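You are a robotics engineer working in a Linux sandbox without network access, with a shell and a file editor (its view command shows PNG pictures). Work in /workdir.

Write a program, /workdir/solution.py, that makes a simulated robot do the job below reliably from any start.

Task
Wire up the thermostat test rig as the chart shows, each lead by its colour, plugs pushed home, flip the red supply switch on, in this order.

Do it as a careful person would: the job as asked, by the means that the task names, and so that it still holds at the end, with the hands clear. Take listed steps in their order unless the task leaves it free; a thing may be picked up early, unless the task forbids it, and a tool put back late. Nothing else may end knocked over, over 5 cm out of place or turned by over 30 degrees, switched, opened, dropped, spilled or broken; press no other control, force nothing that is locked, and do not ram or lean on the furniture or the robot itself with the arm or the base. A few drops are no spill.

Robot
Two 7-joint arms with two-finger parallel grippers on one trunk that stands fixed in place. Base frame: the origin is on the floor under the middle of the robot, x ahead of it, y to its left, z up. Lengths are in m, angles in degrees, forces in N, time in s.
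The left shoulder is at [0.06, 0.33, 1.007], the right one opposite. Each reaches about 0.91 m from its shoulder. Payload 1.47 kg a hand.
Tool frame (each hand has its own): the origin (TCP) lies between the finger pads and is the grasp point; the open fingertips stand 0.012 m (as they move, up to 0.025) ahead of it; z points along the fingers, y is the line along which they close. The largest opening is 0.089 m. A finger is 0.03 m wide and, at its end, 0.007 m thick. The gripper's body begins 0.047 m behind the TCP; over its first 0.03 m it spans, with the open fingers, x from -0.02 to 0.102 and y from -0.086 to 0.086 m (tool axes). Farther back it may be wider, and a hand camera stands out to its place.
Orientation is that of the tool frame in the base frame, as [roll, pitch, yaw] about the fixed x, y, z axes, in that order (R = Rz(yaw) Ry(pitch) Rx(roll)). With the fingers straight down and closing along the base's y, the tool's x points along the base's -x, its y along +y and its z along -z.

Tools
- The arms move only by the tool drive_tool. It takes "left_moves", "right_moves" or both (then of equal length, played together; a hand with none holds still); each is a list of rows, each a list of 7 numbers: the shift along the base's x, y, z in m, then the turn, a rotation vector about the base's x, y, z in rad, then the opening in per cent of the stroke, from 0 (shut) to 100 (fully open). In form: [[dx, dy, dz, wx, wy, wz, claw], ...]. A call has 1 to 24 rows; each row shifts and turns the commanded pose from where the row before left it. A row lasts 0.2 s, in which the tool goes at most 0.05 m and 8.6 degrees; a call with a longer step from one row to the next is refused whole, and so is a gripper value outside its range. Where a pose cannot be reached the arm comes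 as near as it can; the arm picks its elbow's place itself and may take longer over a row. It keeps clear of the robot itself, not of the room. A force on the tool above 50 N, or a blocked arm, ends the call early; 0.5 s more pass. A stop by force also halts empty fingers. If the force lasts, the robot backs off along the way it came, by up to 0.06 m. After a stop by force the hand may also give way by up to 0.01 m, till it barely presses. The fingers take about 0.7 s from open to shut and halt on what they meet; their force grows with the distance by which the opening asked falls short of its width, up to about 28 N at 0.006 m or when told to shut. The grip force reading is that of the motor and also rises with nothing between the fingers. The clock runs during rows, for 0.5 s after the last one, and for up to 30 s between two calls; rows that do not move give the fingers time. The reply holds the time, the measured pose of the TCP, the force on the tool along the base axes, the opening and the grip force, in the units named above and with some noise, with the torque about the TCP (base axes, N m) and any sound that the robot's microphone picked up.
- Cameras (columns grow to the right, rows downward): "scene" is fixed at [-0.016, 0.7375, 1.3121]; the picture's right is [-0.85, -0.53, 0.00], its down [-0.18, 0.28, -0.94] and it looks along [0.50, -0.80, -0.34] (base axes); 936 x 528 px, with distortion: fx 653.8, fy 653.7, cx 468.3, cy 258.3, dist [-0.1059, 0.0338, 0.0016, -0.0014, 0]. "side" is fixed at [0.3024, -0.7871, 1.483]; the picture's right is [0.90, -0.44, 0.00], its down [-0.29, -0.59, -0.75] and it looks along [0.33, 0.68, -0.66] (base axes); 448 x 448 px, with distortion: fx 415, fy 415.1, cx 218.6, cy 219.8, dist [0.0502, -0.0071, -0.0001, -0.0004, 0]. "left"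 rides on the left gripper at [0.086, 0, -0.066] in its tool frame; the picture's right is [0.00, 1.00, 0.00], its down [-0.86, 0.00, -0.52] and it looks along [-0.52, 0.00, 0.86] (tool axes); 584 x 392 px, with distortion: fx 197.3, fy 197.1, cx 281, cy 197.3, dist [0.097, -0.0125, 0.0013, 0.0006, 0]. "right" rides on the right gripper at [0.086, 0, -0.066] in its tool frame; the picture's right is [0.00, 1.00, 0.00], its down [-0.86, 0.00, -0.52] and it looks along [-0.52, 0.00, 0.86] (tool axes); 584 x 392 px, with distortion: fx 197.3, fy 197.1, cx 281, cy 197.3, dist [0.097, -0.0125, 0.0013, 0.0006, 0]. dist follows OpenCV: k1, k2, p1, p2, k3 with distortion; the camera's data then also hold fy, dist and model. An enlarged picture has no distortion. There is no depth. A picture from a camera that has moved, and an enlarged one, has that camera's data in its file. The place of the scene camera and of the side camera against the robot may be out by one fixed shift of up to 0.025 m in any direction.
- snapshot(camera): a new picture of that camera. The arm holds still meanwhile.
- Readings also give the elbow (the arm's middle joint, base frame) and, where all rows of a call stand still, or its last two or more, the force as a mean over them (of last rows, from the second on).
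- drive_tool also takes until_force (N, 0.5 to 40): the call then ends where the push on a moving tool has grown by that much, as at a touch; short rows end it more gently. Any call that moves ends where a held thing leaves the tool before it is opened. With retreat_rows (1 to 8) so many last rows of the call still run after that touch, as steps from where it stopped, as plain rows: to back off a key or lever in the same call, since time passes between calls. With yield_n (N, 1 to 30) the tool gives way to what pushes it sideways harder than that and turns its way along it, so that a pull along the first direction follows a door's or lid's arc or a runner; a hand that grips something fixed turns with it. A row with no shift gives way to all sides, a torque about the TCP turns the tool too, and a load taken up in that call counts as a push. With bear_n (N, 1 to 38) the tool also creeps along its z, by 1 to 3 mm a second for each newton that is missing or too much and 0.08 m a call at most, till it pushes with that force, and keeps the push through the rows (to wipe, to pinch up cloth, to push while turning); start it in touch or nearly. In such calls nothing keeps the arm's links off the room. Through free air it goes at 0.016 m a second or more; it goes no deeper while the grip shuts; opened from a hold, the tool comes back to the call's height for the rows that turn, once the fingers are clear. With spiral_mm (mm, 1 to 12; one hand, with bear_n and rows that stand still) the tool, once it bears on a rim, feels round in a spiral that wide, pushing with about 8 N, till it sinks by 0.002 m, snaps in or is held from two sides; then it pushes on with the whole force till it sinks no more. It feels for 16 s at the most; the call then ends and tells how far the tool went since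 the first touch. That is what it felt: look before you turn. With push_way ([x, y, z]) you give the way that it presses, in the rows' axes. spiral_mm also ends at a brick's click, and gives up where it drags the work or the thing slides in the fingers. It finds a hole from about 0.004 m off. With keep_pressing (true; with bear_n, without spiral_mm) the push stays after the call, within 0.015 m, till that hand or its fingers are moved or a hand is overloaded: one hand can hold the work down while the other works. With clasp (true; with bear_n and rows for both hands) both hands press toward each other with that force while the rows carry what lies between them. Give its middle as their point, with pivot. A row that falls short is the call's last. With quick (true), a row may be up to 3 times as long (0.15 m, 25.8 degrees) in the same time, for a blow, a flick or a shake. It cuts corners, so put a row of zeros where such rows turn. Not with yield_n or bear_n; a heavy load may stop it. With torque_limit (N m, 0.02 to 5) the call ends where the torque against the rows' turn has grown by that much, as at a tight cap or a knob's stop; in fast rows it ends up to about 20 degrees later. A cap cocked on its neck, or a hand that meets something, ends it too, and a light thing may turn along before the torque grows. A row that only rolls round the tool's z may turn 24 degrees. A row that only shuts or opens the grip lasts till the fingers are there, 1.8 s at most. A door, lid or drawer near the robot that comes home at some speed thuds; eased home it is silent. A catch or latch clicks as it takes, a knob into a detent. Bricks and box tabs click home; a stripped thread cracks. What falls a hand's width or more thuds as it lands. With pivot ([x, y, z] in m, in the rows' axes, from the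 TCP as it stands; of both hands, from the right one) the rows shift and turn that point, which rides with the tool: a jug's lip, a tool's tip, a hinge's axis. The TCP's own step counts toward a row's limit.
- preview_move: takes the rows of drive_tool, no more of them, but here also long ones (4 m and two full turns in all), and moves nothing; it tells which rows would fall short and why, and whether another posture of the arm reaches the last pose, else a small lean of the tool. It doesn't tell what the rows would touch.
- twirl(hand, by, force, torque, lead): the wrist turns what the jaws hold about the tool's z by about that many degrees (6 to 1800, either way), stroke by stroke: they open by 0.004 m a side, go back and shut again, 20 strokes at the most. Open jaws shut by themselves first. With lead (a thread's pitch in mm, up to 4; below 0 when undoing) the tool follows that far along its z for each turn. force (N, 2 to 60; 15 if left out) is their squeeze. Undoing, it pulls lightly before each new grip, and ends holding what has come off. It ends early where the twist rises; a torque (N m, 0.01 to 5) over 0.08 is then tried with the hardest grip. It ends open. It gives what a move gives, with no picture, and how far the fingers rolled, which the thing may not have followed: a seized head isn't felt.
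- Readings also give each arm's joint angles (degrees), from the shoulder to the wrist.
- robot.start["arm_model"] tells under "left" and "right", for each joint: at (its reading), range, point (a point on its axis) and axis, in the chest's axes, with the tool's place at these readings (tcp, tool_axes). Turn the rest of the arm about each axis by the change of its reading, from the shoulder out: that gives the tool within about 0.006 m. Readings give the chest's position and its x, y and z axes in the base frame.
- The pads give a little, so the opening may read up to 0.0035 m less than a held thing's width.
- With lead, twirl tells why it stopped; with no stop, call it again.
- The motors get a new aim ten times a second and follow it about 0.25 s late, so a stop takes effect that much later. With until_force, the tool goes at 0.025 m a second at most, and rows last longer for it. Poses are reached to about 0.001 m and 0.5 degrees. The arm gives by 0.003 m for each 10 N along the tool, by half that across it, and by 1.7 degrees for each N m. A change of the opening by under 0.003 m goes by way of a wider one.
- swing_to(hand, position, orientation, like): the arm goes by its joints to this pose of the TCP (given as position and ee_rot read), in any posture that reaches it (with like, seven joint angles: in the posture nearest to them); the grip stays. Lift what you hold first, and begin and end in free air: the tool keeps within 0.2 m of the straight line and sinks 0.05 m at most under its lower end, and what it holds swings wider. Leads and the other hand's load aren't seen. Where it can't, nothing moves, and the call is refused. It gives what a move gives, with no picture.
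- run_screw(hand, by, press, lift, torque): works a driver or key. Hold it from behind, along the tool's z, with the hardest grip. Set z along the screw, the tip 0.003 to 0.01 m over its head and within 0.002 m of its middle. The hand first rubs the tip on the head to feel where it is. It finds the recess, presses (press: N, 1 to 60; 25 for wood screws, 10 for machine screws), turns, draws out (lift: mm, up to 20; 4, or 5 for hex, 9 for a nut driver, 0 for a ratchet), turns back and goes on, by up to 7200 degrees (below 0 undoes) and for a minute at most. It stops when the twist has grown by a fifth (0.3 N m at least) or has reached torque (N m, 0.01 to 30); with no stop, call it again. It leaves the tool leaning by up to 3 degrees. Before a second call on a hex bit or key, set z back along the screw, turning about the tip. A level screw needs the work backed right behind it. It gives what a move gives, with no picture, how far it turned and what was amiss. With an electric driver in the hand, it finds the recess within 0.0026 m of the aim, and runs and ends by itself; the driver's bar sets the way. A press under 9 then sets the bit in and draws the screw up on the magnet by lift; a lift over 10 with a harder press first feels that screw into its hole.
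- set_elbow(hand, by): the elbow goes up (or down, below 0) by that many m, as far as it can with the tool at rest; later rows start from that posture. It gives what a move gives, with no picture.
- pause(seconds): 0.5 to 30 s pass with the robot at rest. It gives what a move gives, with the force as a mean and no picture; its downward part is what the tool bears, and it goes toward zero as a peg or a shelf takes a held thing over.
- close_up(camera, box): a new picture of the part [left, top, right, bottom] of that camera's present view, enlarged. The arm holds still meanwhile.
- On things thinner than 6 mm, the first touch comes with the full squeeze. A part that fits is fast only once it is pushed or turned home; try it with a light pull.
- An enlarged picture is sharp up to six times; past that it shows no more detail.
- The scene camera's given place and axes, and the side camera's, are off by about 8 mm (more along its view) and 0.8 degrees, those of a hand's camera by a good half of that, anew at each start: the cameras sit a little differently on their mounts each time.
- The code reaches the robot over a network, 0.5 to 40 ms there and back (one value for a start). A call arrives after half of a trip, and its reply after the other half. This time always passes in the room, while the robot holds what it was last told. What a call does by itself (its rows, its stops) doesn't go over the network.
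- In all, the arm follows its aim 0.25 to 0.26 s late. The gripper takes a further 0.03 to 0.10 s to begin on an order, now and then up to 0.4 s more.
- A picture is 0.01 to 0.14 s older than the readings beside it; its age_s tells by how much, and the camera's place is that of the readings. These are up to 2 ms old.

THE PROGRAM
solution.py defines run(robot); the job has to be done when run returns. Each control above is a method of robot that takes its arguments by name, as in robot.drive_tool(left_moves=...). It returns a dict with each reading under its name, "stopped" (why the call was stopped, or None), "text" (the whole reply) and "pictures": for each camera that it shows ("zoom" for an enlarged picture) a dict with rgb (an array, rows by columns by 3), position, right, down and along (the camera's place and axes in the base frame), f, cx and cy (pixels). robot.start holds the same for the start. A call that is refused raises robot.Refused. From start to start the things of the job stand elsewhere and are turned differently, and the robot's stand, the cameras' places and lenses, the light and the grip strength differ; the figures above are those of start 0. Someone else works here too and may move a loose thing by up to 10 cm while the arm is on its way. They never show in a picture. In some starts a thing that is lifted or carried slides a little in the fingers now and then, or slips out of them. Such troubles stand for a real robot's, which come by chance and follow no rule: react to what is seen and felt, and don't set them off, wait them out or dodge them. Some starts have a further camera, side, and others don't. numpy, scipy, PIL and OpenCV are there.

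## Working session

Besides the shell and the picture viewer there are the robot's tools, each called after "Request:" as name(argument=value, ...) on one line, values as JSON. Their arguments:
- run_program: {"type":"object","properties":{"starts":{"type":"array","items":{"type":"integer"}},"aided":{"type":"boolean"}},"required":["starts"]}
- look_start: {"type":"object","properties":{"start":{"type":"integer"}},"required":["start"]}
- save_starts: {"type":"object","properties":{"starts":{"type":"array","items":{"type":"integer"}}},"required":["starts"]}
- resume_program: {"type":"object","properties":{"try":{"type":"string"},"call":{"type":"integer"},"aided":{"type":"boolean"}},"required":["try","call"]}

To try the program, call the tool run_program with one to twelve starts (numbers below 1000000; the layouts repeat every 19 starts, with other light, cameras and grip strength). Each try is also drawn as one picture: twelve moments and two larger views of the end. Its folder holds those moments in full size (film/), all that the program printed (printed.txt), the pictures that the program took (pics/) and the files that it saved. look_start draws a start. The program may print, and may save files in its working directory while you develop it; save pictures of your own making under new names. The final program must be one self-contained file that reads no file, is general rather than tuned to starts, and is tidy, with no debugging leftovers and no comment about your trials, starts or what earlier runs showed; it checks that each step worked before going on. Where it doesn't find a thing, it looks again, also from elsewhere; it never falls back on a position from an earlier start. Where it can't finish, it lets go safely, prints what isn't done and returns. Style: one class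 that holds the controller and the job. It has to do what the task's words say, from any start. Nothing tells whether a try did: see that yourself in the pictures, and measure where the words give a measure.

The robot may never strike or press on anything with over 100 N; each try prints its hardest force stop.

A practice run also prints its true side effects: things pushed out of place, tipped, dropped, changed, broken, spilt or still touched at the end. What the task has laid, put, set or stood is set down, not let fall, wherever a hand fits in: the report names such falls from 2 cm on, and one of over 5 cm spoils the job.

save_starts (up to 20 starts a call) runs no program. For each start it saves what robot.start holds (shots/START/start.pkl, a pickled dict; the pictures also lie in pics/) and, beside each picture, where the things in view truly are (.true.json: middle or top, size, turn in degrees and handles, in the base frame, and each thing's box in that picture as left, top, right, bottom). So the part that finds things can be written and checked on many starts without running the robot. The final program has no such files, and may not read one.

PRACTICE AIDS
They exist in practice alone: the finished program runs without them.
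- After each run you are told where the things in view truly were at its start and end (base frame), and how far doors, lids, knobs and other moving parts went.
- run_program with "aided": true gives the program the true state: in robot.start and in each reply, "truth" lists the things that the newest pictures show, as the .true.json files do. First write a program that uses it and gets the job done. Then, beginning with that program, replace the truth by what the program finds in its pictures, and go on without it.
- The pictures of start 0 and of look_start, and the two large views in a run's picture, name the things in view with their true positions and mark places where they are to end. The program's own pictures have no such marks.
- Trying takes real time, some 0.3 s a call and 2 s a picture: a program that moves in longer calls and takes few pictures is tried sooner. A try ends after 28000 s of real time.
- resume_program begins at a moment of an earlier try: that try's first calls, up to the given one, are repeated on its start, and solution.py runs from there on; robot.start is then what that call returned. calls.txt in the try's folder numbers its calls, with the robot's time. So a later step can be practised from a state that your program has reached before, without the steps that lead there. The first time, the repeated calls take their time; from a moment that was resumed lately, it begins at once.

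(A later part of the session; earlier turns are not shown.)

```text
truly, at the start (base frame, m): red lead middle [0.522, -0.07, 0.743]; red plug middle [0.526, 0.15, 0.747], turned 90.0 degrees; red plug middle [0.516, -0.29, 0.746], turned 32.0 degrees; white lead middle [0.401, -0.003, 0.743]; white plug middle [0.406, 0.219, 0.746], turned 102.0 degrees; white plug middle [0.396, -0.226, 0.746], turned 94.0 degrees; orange lead middle [0.516, 0.027, 0.743]; orange plug middle [0.542, 0.246, 0.746], turned 119.0 degrees; orange plug middle [0.489, -0.191, 0.746], turned 74.0 degrees; blue lead middle [0.585, 0.02, 0.743]; blue plug middle [0.593, 0.24, 0.746], turned 113.0 degrees; blue plug middle [0.576, -0.2, 0.746], turned 112.0 degrees; green lead middle [0.451, -0.031, 0.743]; green plug middle [0.452, 0.189, 0.746], turned 109.0 degrees; green plug middle [0.449, -0.252, 0.746], turned 98.0 degrees; red supply switch middle [0.659, 0.228, 0.825], turned to -12.0 degrees (shut -12.0, open 12.0)
truly, at the end (base frame, m): red lead middle [0.511, 0.165, 0.761]; red plug middle [0.615, 0.228, 0.786], turned 67.0 degrees; red plug middle [0.615, 0.071, 0.786], turned -73.0 degrees; white lead middle [0.501, 0.088, 0.764]; white plug middle [0.617, 0.137, 0.786], turned -141.0 degrees; white plug middle [0.617, 0.038, 0.786], turned -148.0 degrees; orange lead middle [0.526, -0.046, 0.759]; orange plug middle [0.615, 0.005, 0.786], turned 115.0 degrees; orange plug middle [0.615, -0.132, 0.785], turned -90.0 degrees; blue lead middle [0.508, -0.121, 0.761]; blue plug middle [0.615, -0.028, 0.786], turned -158.0 degrees; blue plug middle [0.615, -0.215, 0.785], turned -1.0 degrees; green lead middle [0.513, -0.178, 0.766]; green plug middle [0.615, -0.061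, 0.786], turned 78.0 degrees; green plug middle [0.615, -0.292, 0.786], turned 176.0 degrees; red supply switch middle [0.661, 0.228, 0.825], turned to 12.0 degrees (shut -12.0, open 12.0)
truly, parts that move: red supply switch turns from -12 (shut) to 12 (open) degrees: -12 at the start, -12 to 12 on the way, 12 at the end
lug for thermostat COOL with the left hand
[ 128.8 s] laying the blue plug down for a new grip
[ 159.1 s] taking the blue plug for thermostat COOL with the right hand
[ 192.4 s] the blue plug is home in thermostat COOL
[ 202.4 s] taking the blue plug for FAN with the right hand
[ 215.9 s] laying the blue plug down for a new grip
[ 239.2 s] taking the orange plug for thermostat HEAT with the left hand
[ 283.4 s] the orange plug is home in thermostat HEAT
[ 290.2 s] taking the orange plug for HEATER with the right hand
[ 328.4 s] the orange plug is home in HEATER
[ 332.9 s] taking the blue plug for FAN with the right hand
[ 363.6 s] the blue plug is home in FAN
[ 367.7 s] taking the green plug for ALARM with the right hand
[ 408.7 s] the green plug is home in ALARM
[ 415.4 s] taking the red plug for 12 V SUPPLY with the left hand
[ 458.3 s] the red plug is home in 12 V SUPPLY
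[ 469.3 s] drawing the red lead into the open with the left hand
[ 511.1 s] taking the red plug for thermostat POWER with the right hand
[ 555.6 s] the red plug is home in thermostat POWER
[ 562.6 s] taking the white plug for PROBE with the left hand
[ 607.1 s] the white plug is home in PROBE
[ 613.6 s] taking the white plug for thermostat PROBE with the right hand
[ 668.4 s] pressing the plug in thermostat PROBE home
[ 682.3 s] pressing the plug in thermostat PROBE home
[ 687.9 s] something lies under the fingers
[ 692.2 s] pressing the plug in thermostat PROBE home
[ 697.6 s] something lies under the fingers
[ 702.4 s] pressing the plug in thermostat PROBE home
[ 716.6 s] pressing the plug in thermostat PROBE home
[ 730.9 s] pressing the plug in thermostat PROBE home
[ 746.3 s] pressing the plug in thermostat PROBE home
[ 751.7 s] something lies under the fingers
[ 756.1 s] pressing the plug in thermostat PROBE home
[ 761.7 s] something lies under the fingers
[ 766.1 s] pressing the plug in thermostat PROBE home
[ 771.4 s] something lies under the fingers
[ 776.8 s] pressing the plug in thermostat PROBE home
[ 792.1 s] pressing the plug in thermostat PROBE home
[ 798.0 s] something lies under the fingers
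[ 802.8 s] pressing the plug in thermostat PROBE home
[ 817.2 s] there is no plug in thermostat PROBE
[ 827.3 s] drawing the white lead into the open with the left hand
[ 902.8 s] taking the white plug for thermostat PROBE with the right hand
[ 937.9 s] the white plug is home in thermostat PROBE
[ 952.2 s] pressing the plug in thermostat HEAT home
[1050.7 s] the supply is switched on

start 304: the program ran to its end; ended at 960 s after 716 calls; force stops 1, the hardest at 50 N; side effects: none; picture: runs/035_start304/film.png
truly, at the start (base frame, m): red lead middle [0.625, -0.165, 0.743]; red plug middle [0.634, 0.055, 0.746], turned 93.0 degrees; red plug middle [0.616, -0.386, 0.746], turned 111.0 degrees; white lead middle [0.491, -0.255, 0.743]; white plug middle [0.489, -0.033, 0.746], turned 104.0 degrees; white plug middle [0.491, -0.477, 0.746], turned 96.0 degrees; orange lead middle [0.585, -0.162, 0.743]; orange plug middle [0.596, 0.058, 0.746], turned 123.0 degrees; orange plug middle [0.573, -0.382, 0.746], turned 107.0 degrees; blue lead middle [0.676, -0.241, 0.743]; blue plug middle [0.67, -0.021, 0.746], turned 117.0 degrees; blue plug middle [0.682, -0.461, 0.746], turned 116.0 degrees; green lead middle [0.643, -0.237, 0.743]; green plug middle [0.641, -0.017, 0.746], turned 110.0 degrees; green plug middle [0.644, -0.457, 0.746], turned 99.0 degrees; red supply switch middle [0.759, 0.028, 0.825], turned to -12.0 degrees (shut -12.0, open 12.0)
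truly, at the end (base frame, m): red lead middle [0.609, -0.036, 0.76]; red plug middle [0.715, 0.028, 0.786], turned -171.0 degrees; red plug middle [0.715, -0.129, 0.786], turned -34.0 degrees; white lead middle [0.601, -0.109, 0.762]; white plug middle [0.717, -0.063, 0.786], turned -163.0 degrees; white plug middle [0.717, -0.162, 0.786], turned 1.0 degrees; orange lead middle [0.603, -0.264, 0.762]; orange plug middle [0.715, -0.195, 0.786], turned 174.0 degrees; orange plug middle [0.715, -0.332, 0.785], turned 24.0 degrees; blue lead middle [0.608, -0.319, 0.763]; blue plug middle [0.715, -0.228, 0.786], turned -95.0 degrees; blue plug middle [0.715, -0.415, 0.786], turned -11.0 degrees; green lead middle [0.614, -0.376, 0.762]; green plug middle [0.715, -0.261, 0.786], turned 144.0 degrees; green plug middle [0.715, -0.492, 0.786], turned 130.0 degrees; red supply switch middle [0.761, 0.028, 0.825], turned to 12.0 degrees (shut -12.0, open 12.0)
truly, parts that move: red supply switch turns from -12 (shut) to 12 (open) degrees: -12 at the start, -12 to 12 on the way, 12 at the end
joins 12 V SUPPLY and thermostat POWER
[  58.0 s] chart: white joins PROBE and thermostat PROBE
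[  58.0 s] chart: orange joins thermostat HEAT and HEATER
[  58.0 s] chart: blue joins thermostat COOL and FAN
[  58.0 s] chart: green joins thermostat ALARM and ALARM
[  70.8 s] taking the green plug for thermostat ALARM with the right hand
[ 121.1 s] the green plug is home in thermostat ALARM
[ 138.2 s] taking the blue plug for thermostat COOL with the right hand
[ 184.7 s] the blue plug is home in thermostat COOL
[ 201.4 s] taking the blue plug for FAN with the right hand
[ 213.4 s] the fingers shut on 0.0 mm, which is not a plug alone
[ 226.8 s] sliding the blue plug away from the rig with the right hand
[ 261.1 s] taking the orange plug for thermostat HEAT with the right hand
[ 308.7 s] the orange plug is home in thermostat HEAT
[ 318.4 s] taking the orange plug for HEATER with the right hand
[ 355.4 s] the orange plug is home in HEATER
[ 359.4 s] taking the blue plug for FAN with the right hand
[ 373.7 s] something lies under the fingers
[ 383.9 s] drawing the blue lead into the open with the right hand
[ 424.7 s] drawing the blue lead into the open with the right hand
[ 441.6 s] the fingers shut on 7.0 mm, which is not one cable
[ 449.7 s] taking the blue plug for FAN with the right hand
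[ 461.4 s] something lies under the fingers
[ 470.6 s] drawing the blue lead into the open with the right hand
[ 481.3 s] the fingers shut on 0.0 mm, which is not one cable
[ 493.6 s] taking the blue plug for FAN with the right hand
[ 507.8 s] something lies under the fingers
[ 514.1 s] drawing the green lead into the open with the right hand
[ 550.0 s] taking the green plug for ALARM with the right hand
[ 586.7 s] the green plug is home in ALARM
[ 594.5 s] taking the red plug for 12 V SUPPLY with the left hand
[ 636.0 s] the red plug is home in 12 V SUPPLY
[ 645.6 s] drawing the red lead into the open with the left hand
[ 684.1 s] taking the red plug for thermostat POWER with the right hand
[ 727.2 s] the red plug is home in thermostat POWER
[ 734.2 s] taking the white plug for PROBE with the left hand
[ 773.7 s] the white plug is home in PROBE
[ 779.9 s] taking the white plug for thermostat PROBE with the right hand
[ 825.6 s] the white plug is home in thermostat PROBE
[ 829.5 s] drawing the blue lead into the open with the right hand
[ 865.0 s] taking the blue plug for FAN with the right hand
[ 904.0 s] the blue plug is home in FAN
[ 956.9 s] the supply is switched on

start 305: the program ran to its end; ended at 820 s after 598 calls; force stops 0; side effects: none; picture: runs/035_start305/film.png
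truly, at the start (base frame, m): red lead middle [0.529, -0.068, 0.743]; red plug middle [0.531, 0.15, 0.746], turned 104.0 degrees; red plug middle [0.535, -0.287, 0.746], turned 115.0 degrees; white lead middle [0.432, -0.063, 0.744]; white plug middle [0.432, 0.158, 0.746], turned 83.0 degrees; white plug middle [0.41, -0.284, 0.746], turned 78.0 degrees; orange lead middle [0.578, -0.073, 0.743]; orange plug middle [0.564, 0.146, 0.746], turned 129.0 degrees; orange plug middle [0.587, -0.293, 0.746], turned 115.0 degrees; blue lead middle [0.525, -0.179, 0.744]; blue plug middle [0.56, 0.034, 0.746], turned 9.0 degrees; blue plug middle [0.475, -0.391, 0.746], turned 134.0 degrees; green lead middle [0.413, -0.135, 0.743]; green plug middle [0.472, 0.077, 0.746], turned 123.0 degrees; green plug middle [0.381, -0.351, 0.746], turned 83.0 degrees; red supply switch middle [0.659, 0.128, 0.825], turned to -12.0 degrees (shut -12.0, open 12.0)
truly, at the end (base frame, m): red lead middle [0.514, 0.069, 0.759]; red plug middle [0.615, 0.128, 0.786], turned 145.0 degrees; red plug middle [0.615, -0.029, 0.786], turned 104.0 degrees; white lead middle [0.513, 0.012, 0.766]; white plug middle [0.617, 0.037, 0.786], turned -108.0 degrees; white plug middle [0.617, -0.062, 0.786], turned -90.0 degrees; orange lead middle [0.504, -0.159, 0.761]; orange plug middle [0.615, -0.095, 0.785], turned -177.0 degrees; orange plug middle [0.615, -0.232, 0.785], turned -9.0 degrees; blue lead middle [0.507, -0.221, 0.762]; blue plug middle [0.615, -0.128, 0.785], turned -172.0 degrees; blue plug middle [0.615, -0.315, 0.785], turned -55.0 degrees; green lead middle [0.513, -0.278, 0.764]; green plug middle [0.615, -0.161, 0.785], turned -164.0 degrees; green plug middle [0.615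, -0.392, 0.786], turned 19.0 degrees; red supply switch middle [0.661, 0.128, 0.825], turned to 12.0 degrees (shut -12.0, open 12.0)
truly, parts that move: red supply switch turns from -12 (shut) to 12 (open) degrees: -12 at the start, -12 to 12 on the way, 12 at the end
[  57.4 s] chart: red joins 12 V SUPPLY and thermostat POWER
[  57.4 s] chart: white joins PROBE and thermostat PROBE
[  57.4 s] chart: orange joins thermostat HEAT and HEATER
[  57.4 s] chart: blue joins thermostat COOL and FAN
[  57.4 s] chart: green joins thermostat ALARM and ALARM
[  64.0 s] taking the green plug for thermostat ALARM with the left hand
[ 105.8 s] the green plug is home in thermostat ALARM
[ 110.1 s] taking the blue plug for thermostat COOL with the left hand
[ 152.5 s] the blue plug is home in thermostat COOL
[ 157.1 s] taking the orange plug for thermostat HEAT with the left hand
[ 205.4 s] the orange plug is home in thermostat HEAT
[ 211.9 s] drawing the orange lead into the open with the right hand
[ 249.2 s] taking the orange plug for HEATER with the right hand
[ 289.9 s] the orange plug is home in HEATER
[ 294.1 s] taking the blue plug for FAN with the right hand
[ 332.6 s] the blue plug is home in FAN
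[ 341.6 s] taking the green plug for ALARM with the right hand
[ 382.5 s] the green plug is home in ALARM
[ 390.6 s] taking the red plug for 12 V SUPPLY with the left hand
[ 431.0 s] the red plug is home in 12 V SUPPLY
[ 441.6 s] drawing the red lead into the open with the left hand
[ 480.6 s] taking the red plug for thermostat POWER with the right hand
[ 520.7 s] the red plug is home in thermostat POWER
[ 527.3 s] drawing the white lead into the open with the left hand
[ 563.2 s] taking the white plug for PROBE with the left hand
[ 575.5 s] something lies under the fingers
[ 580.7 s] drawing the white lead into the open with the left hand
[ 633.0 s] taking the white plug for PROBE with the left hand
[ 669.0 s] the white plug is home in PROBE
[ 680.1 s] drawing the white lead into the open with the left hand
[ 720.3 s] taking the white plug for thermostat PROBE with the right hand
[ 759.5 s] the white plug is home in thermostat PROBE
[ 817.0 s] the supply is switched on

start 306: the program ran to its end; ended at 727 s after 527 calls; force stops 0; side effects: none; picture: runs/035_start306/film.png
truly, at the start (base frame, m): red lead middle [0.555, -0.218, 0.743]; red plug middle [0.553, -0.001, 0.747], turned 102.0 degrees; red plug middle [0.539, -0.437, 0.746], turned 100.0 degrees; white lead middle [0.449, -0.221, 0.743]; white plug middle [0.42, -0.005, 0.747], turned 113.0 degrees; white plug middle [0.446, -0.443, 0.746], turned 166.0 degrees; orange lead middle [0.562, -0.126, 0.744]; orange plug middle [0.563, 0.093, 0.746], turned 123.0 degrees; orange plug middle [0.571, -0.346, 0.746], turned 98.0 degrees; blue lead middle [0.627, -0.193, 0.743]; blue plug middle [0.624, 0.027, 0.746], turned 116.0 degrees; blue plug middle [0.629, -0.413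, 0.746], turned 115.0 degrees; green lead middle [0.459, -0.108, 0.744]; green plug middle [0.445, 0.111, 0.746], turned 178.0 degrees; green plug middle [0.472, -0.327, 0.746], turned 4.0 degrees; red supply switch middle [0.709, 0.078, 0.825], turned to -12.0 degrees (shut -12.0, open 12.0)
truly, at the end (base frame, m): red lead middle [0.558, 0.011, 0.763]; red plug middle [0.665, 0.078, 0.786], turned -172.0 degrees; red plug middle [0.665, -0.079, 0.786], turned -34.0 degrees; white lead middle [0.56, -0.044, 0.764]; white plug middle [0.667, -0.013, 0.786], turned 138.0 degrees; orange lead middle [0.561, -0.187, 0.761]; orange plug middle [0.665, -0.145, 0.786], turned -117.0 degrees; orange plug middle [0.665, -0.281, 0.785], turned 66.0 degrees; blue lead middle [0.559, -0.273, 0.762]; blue plug middle [0.665, -0.178, 0.786], turned -95.0 degrees; blue plug middle [0.665, -0.365, 0.786], turned 37.0 degrees; green lead middle [0.566, -0.312, 0.764]; green plug middle [0.665, -0.211, 0.786], turned -173.0 degrees; green plug middle [0.665, -0.441, 0.786], turned 25.0 degrees; red supply switch middle [0.711, 0.078, 0.825], turned to 12.0 degrees (shut -12.0, open 12.0)
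truly, parts that move: red supply switch turns from -12 (shut) to 12 (open) degrees: -12 at the start, -12 to 12 on the way, 12 at the end
[  56.1 s] chart: red joins 12 V SUPPLY and thermostat POWER
[  56.1 s] chart: white joins PROBE and thermostat PROBE
[  56.1 s] chart: orange joins thermostat HEAT and HEATER
[  56.1 s] chart: blue joins thermostat COOL and FAN
[  56.1 s] chart: green joins thermostat ALARM and ALARM
[  66.6 s] taking the green plug for thermostat ALARM with the right hand
[ 118.3 s] the green plug is home in thermostat ALARM
[ 133.9 s] taking the blue plug for thermostat COOL with the right hand
[ 179.4 s] the blue plug is home in thermostat COOL
[ 194.9 s] taking the blue plug for FAN with the right hand
[ 208.8 s] laying the blue plug down for a new grip
[ 233.4 s] taking the orange plug for thermostat HEAT with the left hand
[ 280.1 s] the orange plug is home in thermostat HEAT
[ 286.4 s] taking the orange plug for HEATER with the right hand
[ 327.0 s] the orange plug is home in HEATER
[ 331.2 s] taking the blue plug for FAN with the right hand
[ 364.1 s] the blue plug is home in FAN
[ 370.0 s] taking the green plug for ALARM with the right hand
[ 404.9 s] the green plug is home in ALARM
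[ 411.9 s] taking the red plug for 12 V SUPPLY with the left hand
[ 450.0 s] the red plug is home in 12 V SUPPLY
[ 459.6 s] drawing the red lead into the open with the left hand
[ 499.2 s] taking the red plug for thermostat POWER with the right hand
[ 536.0 s] the red plug is home in thermostat POWER
[ 542.3 s] taking the white plug for PROBE with the left hand
[ 583.5 s] the white plug is home in PROBE
[ 592.5 s] drawing the white lead into the open with the left hand
[ 633.0 s] taking the white plug for thermostat PROBE with the right hand
[ 668.5 s] the white plug is home in thermostat PROBE
[ 724.6 s] the supply is switched on

start 307: the program ran to its end; ended at 675 s after 514 calls; force stops 0; side effects: none; picture: runs/035_start307/film.png
truly, at the start (base frame, m): red lead middle [0.525, -0.112, 0.743]; red plug middle [0.503, 0.107, 0.747], turned 99.0 degrees; red plug middle [0.539, -0.332, 0.746], turned -33.0 degrees; white lead middle [0.399, -0.118, 0.743]; white plug middle [0.394, 0.105, 0.746], turned 105.0 degrees; white plug middle [0.403, -0.34, 0.746], turned 97.0 degrees; orange lead middle [0.5, -0.003, 0.743]; orange plug middle [0.527, 0.214, 0.746], turned 129.0 degrees; orange plug middle [0.467, -0.221, 0.746], turned 92.0 degrees; blue lead middle [0.583, -0.111, 0.743]; blue plug middle [0.594, 0.109, 0.746], turned 113.0 degrees; blue plug middle [0.571, -0.331, 0.746], turned 111.0 degrees; green lead middle [0.439, -0.085, 0.743]; green plug middle [0.438, 0.135, 0.746], turned 110.0 degrees; green plug middle [0.439, -0.305, 0.746], turned 99.0 degrees; red supply switch middle [0.659, 0.178, 0.825], turned to -12.0 degrees (shut -12.0, open 12.0)
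truly, at the end (base frame, m): red lead middle [0.507, 0.104, 0.764]; red plug middle [0.615, 0.178, 0.786], turned -129.0 degrees; red plug middle [0.615, 0.021, 0.786], turned -90.0 degrees; white lead middle [0.501, 0.041, 0.763]; white plug middle [0.617, 0.087, 0.786], turned -135.0 degrees; white plug middle [0.617, -0.012, 0.785], turned -1.0 degrees; orange lead middle [0.514, -0.08, 0.762]; orange plug middle [0.615, -0.044, 0.786], turned 110.0 degrees; orange plug middle [0.615, -0.181, 0.786], turned -23.0 degrees; blue lead middle [0.508, -0.169, 0.761]; blue plug middle [0.615, -0.078, 0.786], turned -117.0 degrees; blue plug middle [0.615, -0.265, 0.785], turned -65.0 degrees; green lead middle [0.513, -0.229, 0.765]; green plug middle [0.615, -0.111, 0.786], turned 128.0 degrees; green plug middle [0.615, -0.342, 0.786], turned -28.0 degrees; red supply switch middle [0.661, 0.178, 0.825], turned to 12.0 degrees (shut -12.0, open 12.0)
truly, parts that move: red supply switch turns from -12 (shut) to 12 (open) degrees: -12 at the start, -12 to 12 on the way, 12 at the end
[  59.3 s] chart: red joins 12 V SUPPLY and thermostat POWER
[  59.3 s] chart: white joins PROBE and thermostat PROBE
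[  59.3 s] chart: orange joins thermostat HEAT and HEATER
[  59.3 s] chart: blue joins thermostat COOL and FAN
[  59.3 s] chart: green joins thermostat ALARM and ALARM
[  65.4 s] taking the green plug for thermostat ALARM with the left hand
[ 108.7 s] the green plug is home in thermostat ALARM
[ 112.9 s] taking the blue plug for thermostat COOL with the left hand
[ 126.8 s] laying the blue plug down for a new grip
[ 154.3 s] taking the blue plug for thermostat COOL with the right hand
[ 187.0 s] the blue plug is home in thermostat COOL
[ 193.2 s] taking the orange plug for thermostat HEAT with the left hand
[ 237.9 s] the orange plug is home in thermostat HEAT
[ 243.8 s] taking the orange plug for HEATER with the right hand
[ 285.4 s] the orange plug is home in HEATER
[ 289.2 s] taking the blue plug for FAN with the right hand
[ 328.1 s] the blue plug is home in FAN
[ 332.7 s] taking the green plug for ALARM with the right hand
[ 371.2 s] the green plug is home in ALARM
[ 378.8 s] taking the red plug for 12 V SUPPLY with the left hand
[ 424.5 s] the red plug is home in 12 V SUPPLY
[ 434.3 s] drawing the red lead into the open with the left hand
[ 476.2 s] taking the red plug for thermostat POWER with the right hand
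[ 514.6 s] the red plug is home in thermostat POWER
[ 521.8 s] taking the white plug for PROBE with the left hand
[ 562.9 s] the white plug is home in PROBE
[ 568.6 s] taking the white plug for thermostat PROBE with the right hand
[ 615.2 s] the white plug is home in thermostat PROBE
[ 672.8 s] the supply is switched on

start 308: the program ran to its end; ended at 631 s after 463 calls; force stops 0; side effects: none; picture: runs/035_start308/film.png
truly, at the start (base frame, m): red lead middle [0.529, -0.139, 0.743]; red plug middle [0.54, 0.081, 0.746], turned 160.0 degrees; red plug middle [0.517, -0.359, 0.746], turned 111.0 degrees; white lead middle [0.407, -0.073, 0.743]; white plug middle [0.404, 0.149, 0.746], turned 104.0 degrees; white plug middle [0.41, -0.296, 0.746], turned 96.0 degrees; orange lead middle [0.481, -0.079, 0.743]; orange plug middle [0.473, 0.141, 0.746], turned 127.0 degrees; orange plug middle [0.487, -0.299, 0.746], turned 112.0 degrees; blue lead middle [0.55, -0.065, 0.743]; blue plug middle [0.55, 0.155, 0.746], turned 70.0 degrees; blue plug middle [0.549, -0.285, 0.746], turned 113.0 degrees; green lead middle [0.465, -0.146, 0.743]; green plug middle [0.462, 0.074, 0.746], turned 110.0 degrees; green plug middle [0.467, -0.367, 0.746], turned 99.0 degrees; red supply switch middle [0.659, 0.128, 0.825], turned to -12.0 degrees (shut -12.0, open 12.0)
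truly, at the end (base frame, m): red lead middle [0.509, 0.064, 0.761]; red plug middle [0.615, 0.128, 0.786], turned -124.0 degrees; red plug middle [0.615, -0.029, 0.786], turned -107.0 degrees; white lead middle [0.501, -0.009, 0.763]; white plug middle [0.617, 0.037, 0.786], turned -170.0 degrees; white plug middle [0.617, -0.062, 0.786], turned -36.0 degrees; orange lead middle [0.505, -0.155, 0.762]; orange plug middle [0.615, -0.095, 0.786], turned -178.0 degrees; orange plug middle [0.615, -0.232, 0.786], turned -28.0 degrees; blue lead middle [0.508, -0.222, 0.761]; blue plug middle [0.615, -0.128, 0.785], turned 162.0 degrees; blue plug middle [0.615, -0.315, 0.786], turned -70.0 degrees; green lead middle [0.512, -0.278, 0.765]; green plug middle [0.615, -0.161, 0.786], turned -153.0 degrees; green plug middle [0.615, -0.392, 0.785], turned -1.0 degrees; red supply switch middle [0.661, 0.128, 0.825], turned to 12.0 degrees (shut -12.0, open 12.0)
truly, parts that move: red supply switch turns from -12 (shut) to 12 (open) degrees: -12 at the start, -12 to 12 on the way, 12 at the end
[  59.8 s] chart: red joins 12 V SUPPLY and thermostat POWER
[  59.8 s] chart: white joins PROBE and thermostat PROBE
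[  59.8 s] chart: orange joins thermostat HEAT and HEATER
[  59.8 s] chart: blue joins thermostat COOL and FAN
[  59.8 s] chart: green joins thermostat ALARM and ALARM
[  66.9 s] taking the green plug for thermostat ALARM with the left hand
[ 108.8 s] the green plug is home in thermostat ALARM
[ 113.0 s] taking the blue plug for thermostat COOL with the left hand
[ 157.1 s] the blue plug is home in thermostat COOL
[ 161.0 s] taking the orange plug for thermostat HEAT with the left hand
[ 204.5 s] the orange plug is home in thermostat HEAT
[ 211.5 s] taking the orange plug for HEATER with the right hand
[ 253.3 s] the orange plug is home in HEATER
[ 257.4 s] taking the blue plug for FAN with the right hand
[ 294.5 s] the blue plug is home in FAN
[ 303.2 s] taking the green plug for ALARM with the right hand
[ 341.4 s] the green plug is home in ALARM
[ 348.5 s] taking the red plug for 12 V SUPPLY with the left hand
[ 388.1 s] the red plug is home in 12 V SUPPLY
[ 399.1 s] drawing the red lead into the open with the left hand
[ 438.6 s] taking the red plug for thermostat POWER with the right hand
[ 475.9 s] the red plug is home in thermostat POWER
[ 482.3 s] taking the white plug for PROBE with the left hand
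[ 521.3 s] the white plug is home in PROBE
[ 528.0 s] taking the white plug for thermostat PROBE with the right hand
[ 572.8 s] the white plug is home in thermostat PROBE
[ 627.5 s] the supply is switched on

start 309: the program ran to its end; ended at 900 s after 651 calls; force stops 0; side effects: none; picture: runs/035_start309/film.png
truly, at the start (base frame, m): red lead middle [0.51, -0.099, 0.744]; red plug middle [0.546, 0.117, 0.746], turned 86.0 degrees; red plug middle [0.486, -0.314, 0.747], turned 99.0 degrees; white lead middle [0.355, -0.109, 0.744]; white plug middle [0.371, 0.112, 0.746], turned -2.0 degrees; white plug middle [0.361, -0.33, 0.746], turned 159.0 degrees; orange lead middle [0.364, -0.114, 0.743]; orange plug middle [0.33, 0.1, 0.746], turned 126.0 degrees; orange plug middle [0.41, -0.328, 0.746], turned 132.0 degrees; blue lead middle [0.459, -0.205, 0.743]; blue plug middle [0.385, -0.002, 0.746], turned 119.0 degrees; blue plug middle [0.487, -0.422, 0.746], turned 115.0 degrees; green lead middle [0.489, -0.129, 0.743]; green plug middle [0.442, 0.085, 0.746], turned 125.0 degrees; green plug middle [0.54, -0.343, 0.746], turned 74.0 degrees; red supply switch middle [0.609, 0.078, 0.825], turned to -12.0 degrees (shut -12.0, open 12.0)
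truly, at the end (base frame, m): red lead middle [0.466, 0.018, 0.757]; red plug middle [0.565, 0.078, 0.786], turned -155.0 degrees; red plug middle [0.565, -0.079, 0.785], turned -29.0 degrees; white lead middle [0.471, -0.04, 0.763]; white plug middle [0.567, -0.013, 0.786], turned 150.0 degrees; white plug middle [0.568, -0.112, 0.786], turned -65.0 degrees; orange lead middle [0.461, -0.182, 0.766]; orange plug middle [0.565, -0.145, 0.786], turned -163.0 degrees; orange plug middle [0.565, -0.282, 0.786], turned -122.0 degrees; blue lead middle [0.458, -0.273, 0.763]; blue plug middle [0.565, -0.178, 0.786], turned 96.0 degrees; blue plug middle [0.565, -0.365, 0.786], turned 139.0 degrees; green lead middle [0.474, -0.312, 0.763]; green plug middle [0.565, -0.211, 0.786], turned -81.0 degrees; green plug middle [0.565, -0.442, 0.787], turned -138.0 degrees; red supply switch middle [0.611, 0.078, 0.825], turned to 12.0 degrees (shut -12.0, open 12.0)
truly, parts that move: red supply switch turns from -12 (shut) to 12 (open) degrees: -12 at the start, -12 to 12 on the way, 12 at the end
[  58.7 s] chart: red joins 12 V SUPPLY and thermostat POWER
[  58.7 s] chart: white joins PROBE and thermostat PROBE
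[  58.7 s] chart: orange joins thermostat HEAT and HEATER
[  58.7 s] chart: blue joins thermostat COOL and FAN
[  58.7 s] chart: green joins thermostat ALARM and ALARM
[  66.4 s] taking the green plug for thermostat ALARM with the left hand
[ 111.7 s] the green plug is home in thermostat ALARM
[ 115.4 s] no hand reaches the green plug
[ 119.5 s] sliding the green plug away from the rig with the right hand
[ 152.7 s] sliding the green plug away from the rig with the right hand
[ 184.1 s] no hand reaches the green plug
[ 188.8 s] sliding the green plug away from the rig with the right hand
[ 215.9 s] taking the blue plug for thermostat COOL with the left hand
[ 259.8 s] the blue plug is home in thermostat COOL
[ 268.1 s] taking the green plug for ALARM with the right hand
[ 273.6 s] the green plug leaves the fingers too little room
[ 286.4 s] drawing the green lead into the open with the right hand
[ 322.4 s] taking the orange plug for thermostat HEAT with the left hand
[ 365.5 s] the orange plug is home in thermostat HEAT
[ 372.1 s] taking the orange plug for HEATER with the right hand
[ 414.5 s] the orange plug is home in HEATER
[ 418.5 s] taking the blue plug for FAN with the right hand
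[ 457.6 s] the blue plug is home in FAN
[ 464.1 s] taking the green plug for ALARM with the right hand
[ 504.3 s] the green plug is home in ALARM
[ 512.8 s] taking the red plug for 12 V SUPPLY with the left hand
[ 528.7 s] laying the red plug down for a new grip
[ 551.9 s] taking the red plug for 12 V SUPPLY with the left hand
[ 585.7 s] the red plug is home in 12 V SUPPLY
[ 595.5 s] drawing the red lead into the open with the left hand
[ 640.0 s] taking the red plug for thermostat POWER with the right hand
[ 678.3 s] the red plug is home in thermostat POWER
[ 686.4 s] taking the white plug for PROBE with the left hand
[ 729.5 s] the white plug is home in PROBE
[ 740.7 s] drawing the white lead into the open with the left hand
[ 782.1 s] taking the white plug for thermostat PROBE with the right hand
[ 837.1 s] the white plug is home in thermostat PROBE
[ 897.3 s] the supply is switched on

start 310: the program ran to its end; ended at 697 s after 508 calls; force stops 0; side effects: none; picture: runs/035_start310/film.png
truly, at the start (base frame, m): red lead middle [0.524, -0.279, 0.743]; red plug middle [0.509, -0.059, 0.746], turned 99.0 degrees; red plug middle [0.537, -0.499, 0.746], turned 117.0 degrees; white lead middle [0.395, -0.255, 0.743]; white plug middle [0.404, -0.033, 0.746], turned 101.0 degrees; white plug middle [0.386, -0.477, 0.746], turned 93.0 degrees; orange lead middle [0.485, -0.196, 0.743]; orange plug middle [0.477, 0.024, 0.746], turned 128.0 degrees; orange plug middle [0.492, -0.416, 0.746], turned 112.0 degrees; blue lead middle [0.565, -0.278, 0.743]; blue plug middle [0.56, -0.057, 0.746], turned 117.0 degrees; blue plug middle [0.569, -0.498, 0.746], turned 115.0 degrees; green lead middle [0.439, -0.16, 0.743]; green plug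 middle [0.424, 0.059, 0.746], turned 113.0 degrees; green plug middle [0.453, -0.38, 0.746], turned 102.0 degrees; red supply switch middle [0.659, 0.028, 0.825], turned to -12.0 degrees (shut -12.0, open 12.0)
truly, at the end (base frame, m): red lead middle [0.507, -0.042, 0.761]; red plug middle [0.615, 0.028, 0.786], turned 175.0 degrees; red plug middle [0.615, -0.129, 0.786], turned 3.0 degrees; white lead middle [0.502, -0.109, 0.763]; white plug middle [0.617, -0.063, 0.786], turned 161.0 degrees; white plug middle [0.618, -0.162, 0.786], turned -167.0 degrees; orange lead middle [0.504, -0.262, 0.762]; orange plug middle [0.615, -0.196, 0.786], turned -112.0 degrees; orange plug middle [0.615, -0.332, 0.786], turned -117.0 degrees; blue lead middle [0.507, -0.321, 0.761]; blue plug middle [0.615, -0.228, 0.786], turned -151.0 degrees; blue plug middle [0.615, -0.415, 0.785], turned -38.0 degrees; green lead middle [0.513, -0.379, 0.767]; green plug middle [0.615, -0.261, 0.786], turned 137.0 degrees; green plug middle [0.615, -0.492, 0.787], turned -162.0 degrees; red supply switch middle [0.661, 0.028, 0.825], turned to 12.0 degrees (shut -12.0, open 12.0)
truly, parts that move: red supply switch turns from -12 (shut) to 12 (open) degrees: -12 at the start, -12 to 12 on the way, 12 at the end
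[  56.4 s] chart: red joins 12 V SUPPLY and thermostat POWER
[  56.4 s] chart: white joins PROBE and thermostat PROBE
[  56.4 s] chart: orange joins thermostat HEAT and HEATER
[  56.4 s] chart: blue joins thermostat COOL and FAN
[  56.4 s] chart: green joins thermostat ALARM and ALARM
[  67.2 s] taking the green plug for thermostat ALARM with the right hand
[ 115.3 s] the green plug is home in thermostat ALARM
[ 132.0 s] taking the blue plug for thermostat COOL with the right hand
[ 170.3 s] the blue plug is home in thermostat COOL
[ 182.0 s] taking the orange plug for thermostat HEAT with the left hand
[ 225.0 s] the orange plug is home in thermostat HEAT
[ 232.4 s] taking the orange plug for HEATER with the right hand
[ 244.6 s] something lies under the fingers
[ 250.3 s] drawing the orange lead into the open with the right hand
[ 283.5 s] taking the orange plug for HEATER with the right hand
[ 321.9 s] the orange plug is home in HEATER
[ 328.3 s] taking the blue plug for FAN with the right hand
[ 365.9 s] the blue plug is home in FAN
[ 371.9 s] taking the green plug for ALARM with the right hand
[ 406.4 s] the green plug is home in ALARM
[ 414.6 s] taking the red plug for 12 V SUPPLY with the left hand
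[ 454.7 s] the red plug is home in 12 V SUPPLY
[ 464.4 s] drawing the red lead into the open with the left hand
[ 503.2 s] taking the red plug for thermostat POWER with the right hand
[ 538.1 s] the red plug is home in thermostat POWER
[ 545.7 s] taking the white plug for PROBE with the left hand
[ 584.0 s] the white plug is home in PROBE
[ 590.9 s] taking the white plug for thermostat PROBE with the right hand
[ 639.2 s] the white plug is home in thermostat PROBE
[ 693.8 s] the supply is switched on

start 311: the program ran to its end; ended at 706 s after 513 calls; force stops 0; side effects: none; picture: runs/035_start311/film.png
truly, at the start (base frame, m): red lead middle [0.554, -0.069, 0.743]; red plug middle [0.576, 0.15, 0.746], turned 93.0 degrees; red plug middle [0.532, -0.288, 0.746], turned 145.0 degrees; white lead middle [0.394, -0.185, 0.743]; white plug middle [0.381, 0.037, 0.746], turned 107.0 degrees; white plug middle [0.405, -0.407, 0.746], turned 99.0 degrees; orange lead middle [0.493, -0.063, 0.743]; orange plug middle [0.511, 0.156, 0.746], turned 125.0 degrees; orange plug middle [0.472, -0.283, 0.746], turned 107.0 degrees; blue lead middle [0.508, -0.166, 0.744]; blue plug middle [0.446, 0.043, 0.746], turned 123.0 degrees; blue plug middle [0.53, -0.384, 0.746], turned 54.0 degrees; green lead middle [0.424, -0.103, 0.743]; green plug middle [0.435, 0.117, 0.746], turned 110.0 degrees; green plug middle [0.413, -0.323, 0.746], turned 96.0 degrees; red supply switch middle [0.659, 0.128, 0.825], turned to -12.0 degrees (shut -12.0, open 12.0)
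truly, at the end (base frame, m): red lead middle [0.51, 0.064, 0.76]; red plug middle [0.615, 0.128, 0.786], turned -156.0 degrees; red plug middle [0.615, -0.029, 0.786], turned -23.0 degrees; white lead middle [0.501, -0.009, 0.763]; white plug middle [0.617, 0.037, 0.786], turned 124.0 degrees; white plug middle [0.617, -0.062, 0.786], turned 60.0 degrees; orange lead middle [0.504, -0.156, 0.762]; orange plug middle [0.615, -0.095, 0.786], turned 175.0 degrees; orange plug middle [0.615, -0.232, 0.786], turned 85.0 degrees; blue lead middle [0.507, -0.222, 0.763]; blue plug middle [0.615, -0.128, 0.786], turned 178.0 degrees; blue plug middle [0.615, -0.315, 0.786], turned -179.0 degrees; green lead middle [0.513, -0.275, 0.768]; green plug middle [0.615, -0.161, 0.786], turned -113.0 degrees; green plug middle [0.615, -0.392, 0.786], turned -171.0 degrees; red supply switch middle [0.661, 0.128, 0.825], turned to 12.0 degrees (shut -12.0, open 12.0)
truly, parts that move: red supply switch turns from -12 (shut) to 12 (open) degrees: -12 at the start, -12 to 12 on the way, 12 at the end
[  58.7 s] chart: red joins 12 V SUPPLY and thermostat POWER
[  58.7 s] chart: white joins PROBE and thermostat PROBE
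[  58.7 s] chart: orange joins thermostat HEAT and HEATER
[  58.7 s] chart: blue joins thermostat COOL and FAN
[  58.7 s] chart: green joins thermostat ALARM and ALARM
[  66.6 s] taking the green plug for thermostat ALARM with the left hand
[ 114.7 s] the green plug is home in thermostat ALARM
[ 118.4 s] taking the blue plug for thermostat COOL with the left hand
[ 160.2 s] the blue plug is home in thermostat COOL
[ 164.5 s] taking the orange plug for thermostat HEAT with the left hand
[ 207.1 s] the orange plug is home in thermostat HEAT
[ 214.4 s] taking the orange plug for HEATER with the right hand
[ 255.6 s] the orange plug is home in HEATER
[ 259.7 s] taking the blue plug for FAN with the right hand
[ 298.3 s] the blue plug is home in FAN
[ 305.6 s] taking the green plug for ALARM with the right hand
[ 318.0 s] something lies under the fingers
[ 326.5 s] drawing the green lead into the open with the left hand
[ 368.5 s] taking the green plug for ALARM with the right hand
[ 416.0 s] the green plug is home in ALARM
[ 423.9 s] taking the red plug for 12 V SUPPLY with the left hand
[ 463.3 s] the red plug is home in 12 V SUPPLY
[ 474.9 s] drawing the red lead into the open with the left hand
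[ 514.7 s] taking the red plug for thermostat POWER with the right hand
[ 550.0 s] the red plug is home in thermostat POWER
[ 557.4 s] taking the white plug for PROBE with the left hand
[ 596.6 s] the white plug is home in PROBE
[ 603.5 s] taking the white plug for thermostat PROBE with the right hand
[ 648.8 s] the white plug is home in thermostat PROBE
[ 703.4 s] the supply is switched on
```

View /workdir/runs/035_start306/film.png

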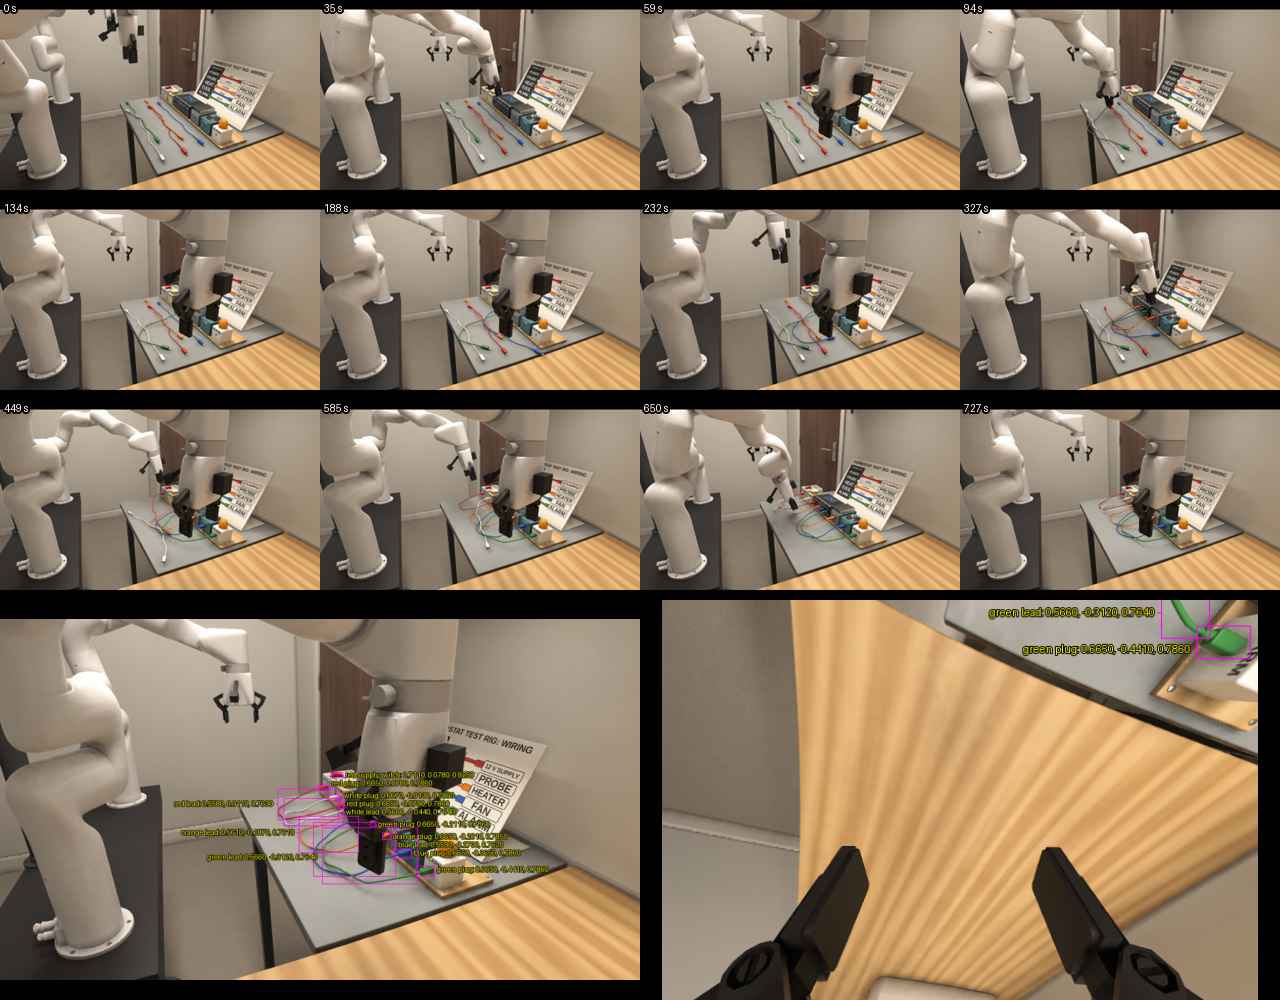

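```bash
cd /workdir; ls runs/035_start303 runs/035_start303/film; ls runs/035_start303/pics | wc -l; ls runs/035_start303/pics | tail -100 | grep png | tr '\n' ' '; head -c 1500 runs/035_start303/calls.txt; echo; grep -n -i "force" runs/035_start303/calls.txt | head -5 | cut -c1-300; cat mont.py
```

```text
runs/035_start303:
calls.txt
film
film.png
pics
printed.txt
solution.py

runs/035_start303/film:
00_0s.png
01_37s.png
02_71s.png
03_122s.png
04_177s.png
05_247s.png
06_351s.png
07_485s.png
08_637s.png
09_786s.png
10_923s.png
11_1053s.png
302
619_zoom.png 623_zoom.png 633_zoom.png 636_zoom.png 646_zoom.png 649_zoom.png 659_zoom.png 662_zoom.png 676_zoom.png 679_zoom.png 689_zoom.png 692_zoom.png 704_zoom.png 707_zoom.png 712_zoom.png 713_zoom.png 719_zoom.png 738_zoom.png 739_zoom.png 744_zoom.png 751_zoom.png 757_zoom.png 760_zoom.png 766_zoom.png 770_zoom.png 773_zoom.png 783_zoom.png 792_zoom.png 798_zoom.png 801_zoom.png 804_zoom.png 817_zoom.png 820_zoom.png 827_zoom.png 830_zoom.png 833_zoom.png 836_zoom.png 839_zoom.png 842_zoom.png 848_zoom.png 851_zoom.png 854_zoom.png 857_zoom.png 863_zoom.png 866_zoom.png 870_zoom.png 873_zoom.png 876_zoom.png 879_zoom.png 893_zoom.png 1 1.2 s drive_tool
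2 2.3 s drive_tool
3 3.5 s pause
4 3.6 s snapshot
5 3.6 s snapshot
6 6.9 s swing_to
7 8.9 s swing_to
8 8.9 s preview_move
9 10.1 s drive_tool
10 11.3 s pause
11 11.3 s close_up
12 11.7 s preview_move
13 13.4 s drive_tool
14 14.7 s pause
15 14.7 s close_up
16 15.1 s preview_move
17 16.9 s drive_tool
18 18.2 s pause
19 18.2 s close_up
20 18.4 s preview_move
21 19.9 s drive_tool
22 21.2 s pause
23 21.2 s close_up
24 21.4 s preview_move
25 23.4 s drive_tool
26 24.6 s pause
27 24.6 s close_up
28 24.9 s preview_move
29 26.8 s drive_tool
30 28.1 s pause
31 28.1 s close_up
32 29.4 s drive_tool
33 31.3 s swing_to
34 32.8 s swing_to
35 32.9 s preview_move
36 34.0 s drive_tool
37 35.3 s pause
38 35.3 s close_up
39 35.7 s preview_move
40 37.5 s drive_tool
41 38.7 s pause
42 38.7 s close_up
43 39.1 s preview_move
44 41.0 s drive_tool
45 42.2 s pause
46 42.2 s close_up
47 42.5 s preview_move
48 44.0 s drive_tool
49 45.2 s pause
50 45.2 s close_up
51 45.5 s preview_move
52 47.6 s drive_tool
53 48.8 s pause
54 48.8 s close_up
55 49.0 s preview_move
56 51.0 s drive_tool
57 52.2 s pause
58 52.3 s close_up
59 53.4 s drive_tool
60 54.6 s swing_to
61 55.8 s pause
62 55.9 s close_up
63 57.2 s drive_tool
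64 59.0 s swing_to
65 61.5 s swing_to
66 62.8 s pause
67 62.8 s close_up
68 62.9 s close_up
69 64.1 s preview_move
70 67.6 s drive_tool
71 68.8 s pause
72 68.9 s close_up
73 71.0 s drive_tool
74 72.2 s pause
75 72.2 s close_up
76 73.2 s drive_tool
77 74.0 s drive_tool
78 74.7 s d
import cv2, numpy as np, pickle, sys
def load(i): return pickle.load(open(f'shots/{i}/start.pkl','rb'))
if __name__=='__main__':
  for i in range(19):
    s=load(i); print(i, s['left_position'], s['right_position'], s['chest position'], {c:(p['rgb'].shape[:2],p['f'], np.round(p['position'],2).tolist()) for c,p in s['pictures'].items()})
  for k in range(0,19,6):
    ims=[]
    for i in range(k,min(k+6,19)):
        im=load(i)['pictures']['scene']['rgb'][:,:,::-1].copy()
        im=cv2.resize(im,(936,528)); cv2.putText(im,str(i),(10,30),0,1,(0,0,255),2); ims.append(im)
    while len(ims)<6: ims.append(np.zeros_like(ims[0]))
    cv2.imwrite(f'view/scene_{k}.png',np.vstack([np.hstack(ims[j:j+2]) for j in (0,2,4)]))
```

```bash
cd /workdir; cat > sheet.py <<'E'
import sys, glob, json, cv2, numpy as np, os
run, a, b = sys.argv[1], int(sys.argv[2]), int(sys.argv[3])
cols = int(sys.argv[4]) if len(sys.argv) > 4 else 4
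fs = [f for f in sorted(glob.glob(f'runs/{run}/pics/*.png'), key=lambda f:int(os.path.basename(f).split('_')[0])) if a <= int(os.path.basename(f).split('_')[0]) <= b]
w = 1600 // cols; h = w * 2 // 3
ims = []
for f in fs:
    im = cv2.resize(cv2.imread(f), (w, h), interpolation=cv2.INTER_AREA)
    cv2.putText(im, os.path.basename(f)[:-4], (5, 18), 0, 0.6, (0, 255, 255), 2); ims.append(im)
while len(ims) % cols: ims.append(np.zeros_like(ims[0]))
cv2.imwrite(sys.argv[5] if len(sys.argv) > 5 else 'view/a.png', np.vstack([np.hstack(ims[j:j+cols]) for j in range(0, len(ims), cols)]))
print(len(fs))
E
ls runs/035_start306/pics | grep png | tail -14 | tr '\n' ' '; cat runs/035_start303/pics/619_zoom.json; echo; awk '$2>605 && $2<720' runs/035_start303/calls.txt | tr '\n' ';'; ls runs/035_start303/pics | grep png | sed -n 88,104p | tr '\n' ' '
```

```text
509_zoom.png 519_zoom.png 526_zoom.png 532_zoom.png 535_zoom.png 538_zoom.png 545_zoom.png 548_zoom.png 551_zoom.png 554_zoom.png 557_zoom.png 560_zoom.png 563_zoom.png 578_zoom.png {"position": [0.4984, 0.0375, 0.9311], "right": [-0.0072, 1.0, -0.0049], "down": [0.6903, 0.0086, 0.7235], "along": [0.7235, 0.0019, -0.6903], "f": 1158.4, "cx": 286.4, "cy": 334.5, "age_s": 0.036}
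445 605.9 s drive_tool;446 607.1 s pause;447 607.1 s close_up;448 608.5 s drive_tool;449 610.6 s swing_to;450 612.4 s swing_to;451 613.6 s pause;452 613.7 s close_up;453 613.7 s close_up;454 614.7 s preview_move;455 617.7 s drive_tool;456 618.9 s pause;457 619.0 s close_up;458 620.3 s drive_tool;459 621.5 s pause;460 621.6 s close_up;461 622.4 s drive_tool;462 623.1 s drive_tool;463 625.5 s drive_tool;464 626.8 s drive_tool;465 632.1 s drive_tool;466 637.5 s drive_tool;467 642.8 s drive_tool;468 644.0 s drive_tool;469 644.9 s drive_tool;470 646.1 s pause;471 646.2 s close_up;472 647.2 s drive_tool;473 648.0 s drive_tool;474 651.7 s drive_tool;475 654.5 s drive_tool;476 655.8 s drive_tool;477 657.2 s drive_tool;478 658.2 s drive_tool;479 659.5 s pause;480 659.5 s close_up;481 660.7 s drive_tool;482 663.2 s swing_to;483 665.2 s swing_to;484 667.1 s drive_tool;485 668.4 s pause;486 668.4 s close_up;487 668.6 s preview_move;488 669.5 s drive_tool;489 670.4 s drive_tool;490 672.7 s drive_tool;491 675.2 s drive_tool;492 676.6 s drive_tool;493 677.9 s drive_tool;494 679.0 s drive_tool;495 680.2 s pause;496 680.3 s close_up;497 681.1 s drive_tool;498 682.3 s pause;499 682.4 s close_up;500 682.5 s preview_move;501 683.6 s drive_tool;502 684.4 s drive_tool;503 685.2 s drive_tool;504 686.0 s drive_tool;505 686.8 s drive_tool;506 687.9 s drive_tool;507 688.8 s drive_tool;508 690.1 s pause;509 690.1 s close_up;510 691.0 s drive_tool;511 692.2 s pause;512 692.2 s close_up;513 692.4 s preview_move;514 693.3 s drive_tool;515 694.0 s drive_tool;516 694.9 s drive_tool;517 695.6 s drive_tool;518 696.5 s drive_tool;519 697.6 s drive_tool;520 699.1 s drive_tool;521 700.3 s pause;522 700.3 s close_up;523 701.2 s drive_tool;524 702.4 s pause;525 702.4 s close_up;526 702.6 s preview_move;527 703.7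 s drive_tool;528 704.6 s drive_tool;529 705.3 s drive_tool;530 706.0 s drive_tool;531 708.2 s drive_tool;532 709.5 s drive_tool;533 710.9 s drive_tool;534 712.2 s drive_tool;535 713.2 s drive_tool;536 714.5 s pause;537 714.5 s close_up;538 715.3 s drive_tool;539 716.6 s pause;540 716.6 s close_up;541 716.8 s preview_move;542 717.8 s drive_tool;543 718.7 s drive_tool;544 719.4 s drive_tool;508_zoom.png 520_zoom.png 529_zoom.png 535_zoom.png 546_zoom.png 549_zoom.png 559_zoom.png 562_zoom.png 572_zoom.png 575_zoom.png 588_zoom.png 591_zoom.png 603_zoom.png 606_zoom.png 619_zoom.png 623_zoom.png 633_zoom.png 
```

```bash
cd /workdir; python3 sheet.py 035_start306 519 578 4 view/b.png; python3 sheet.py 035_start303 480 606 4 view/a.png
```

```text
13
19
```

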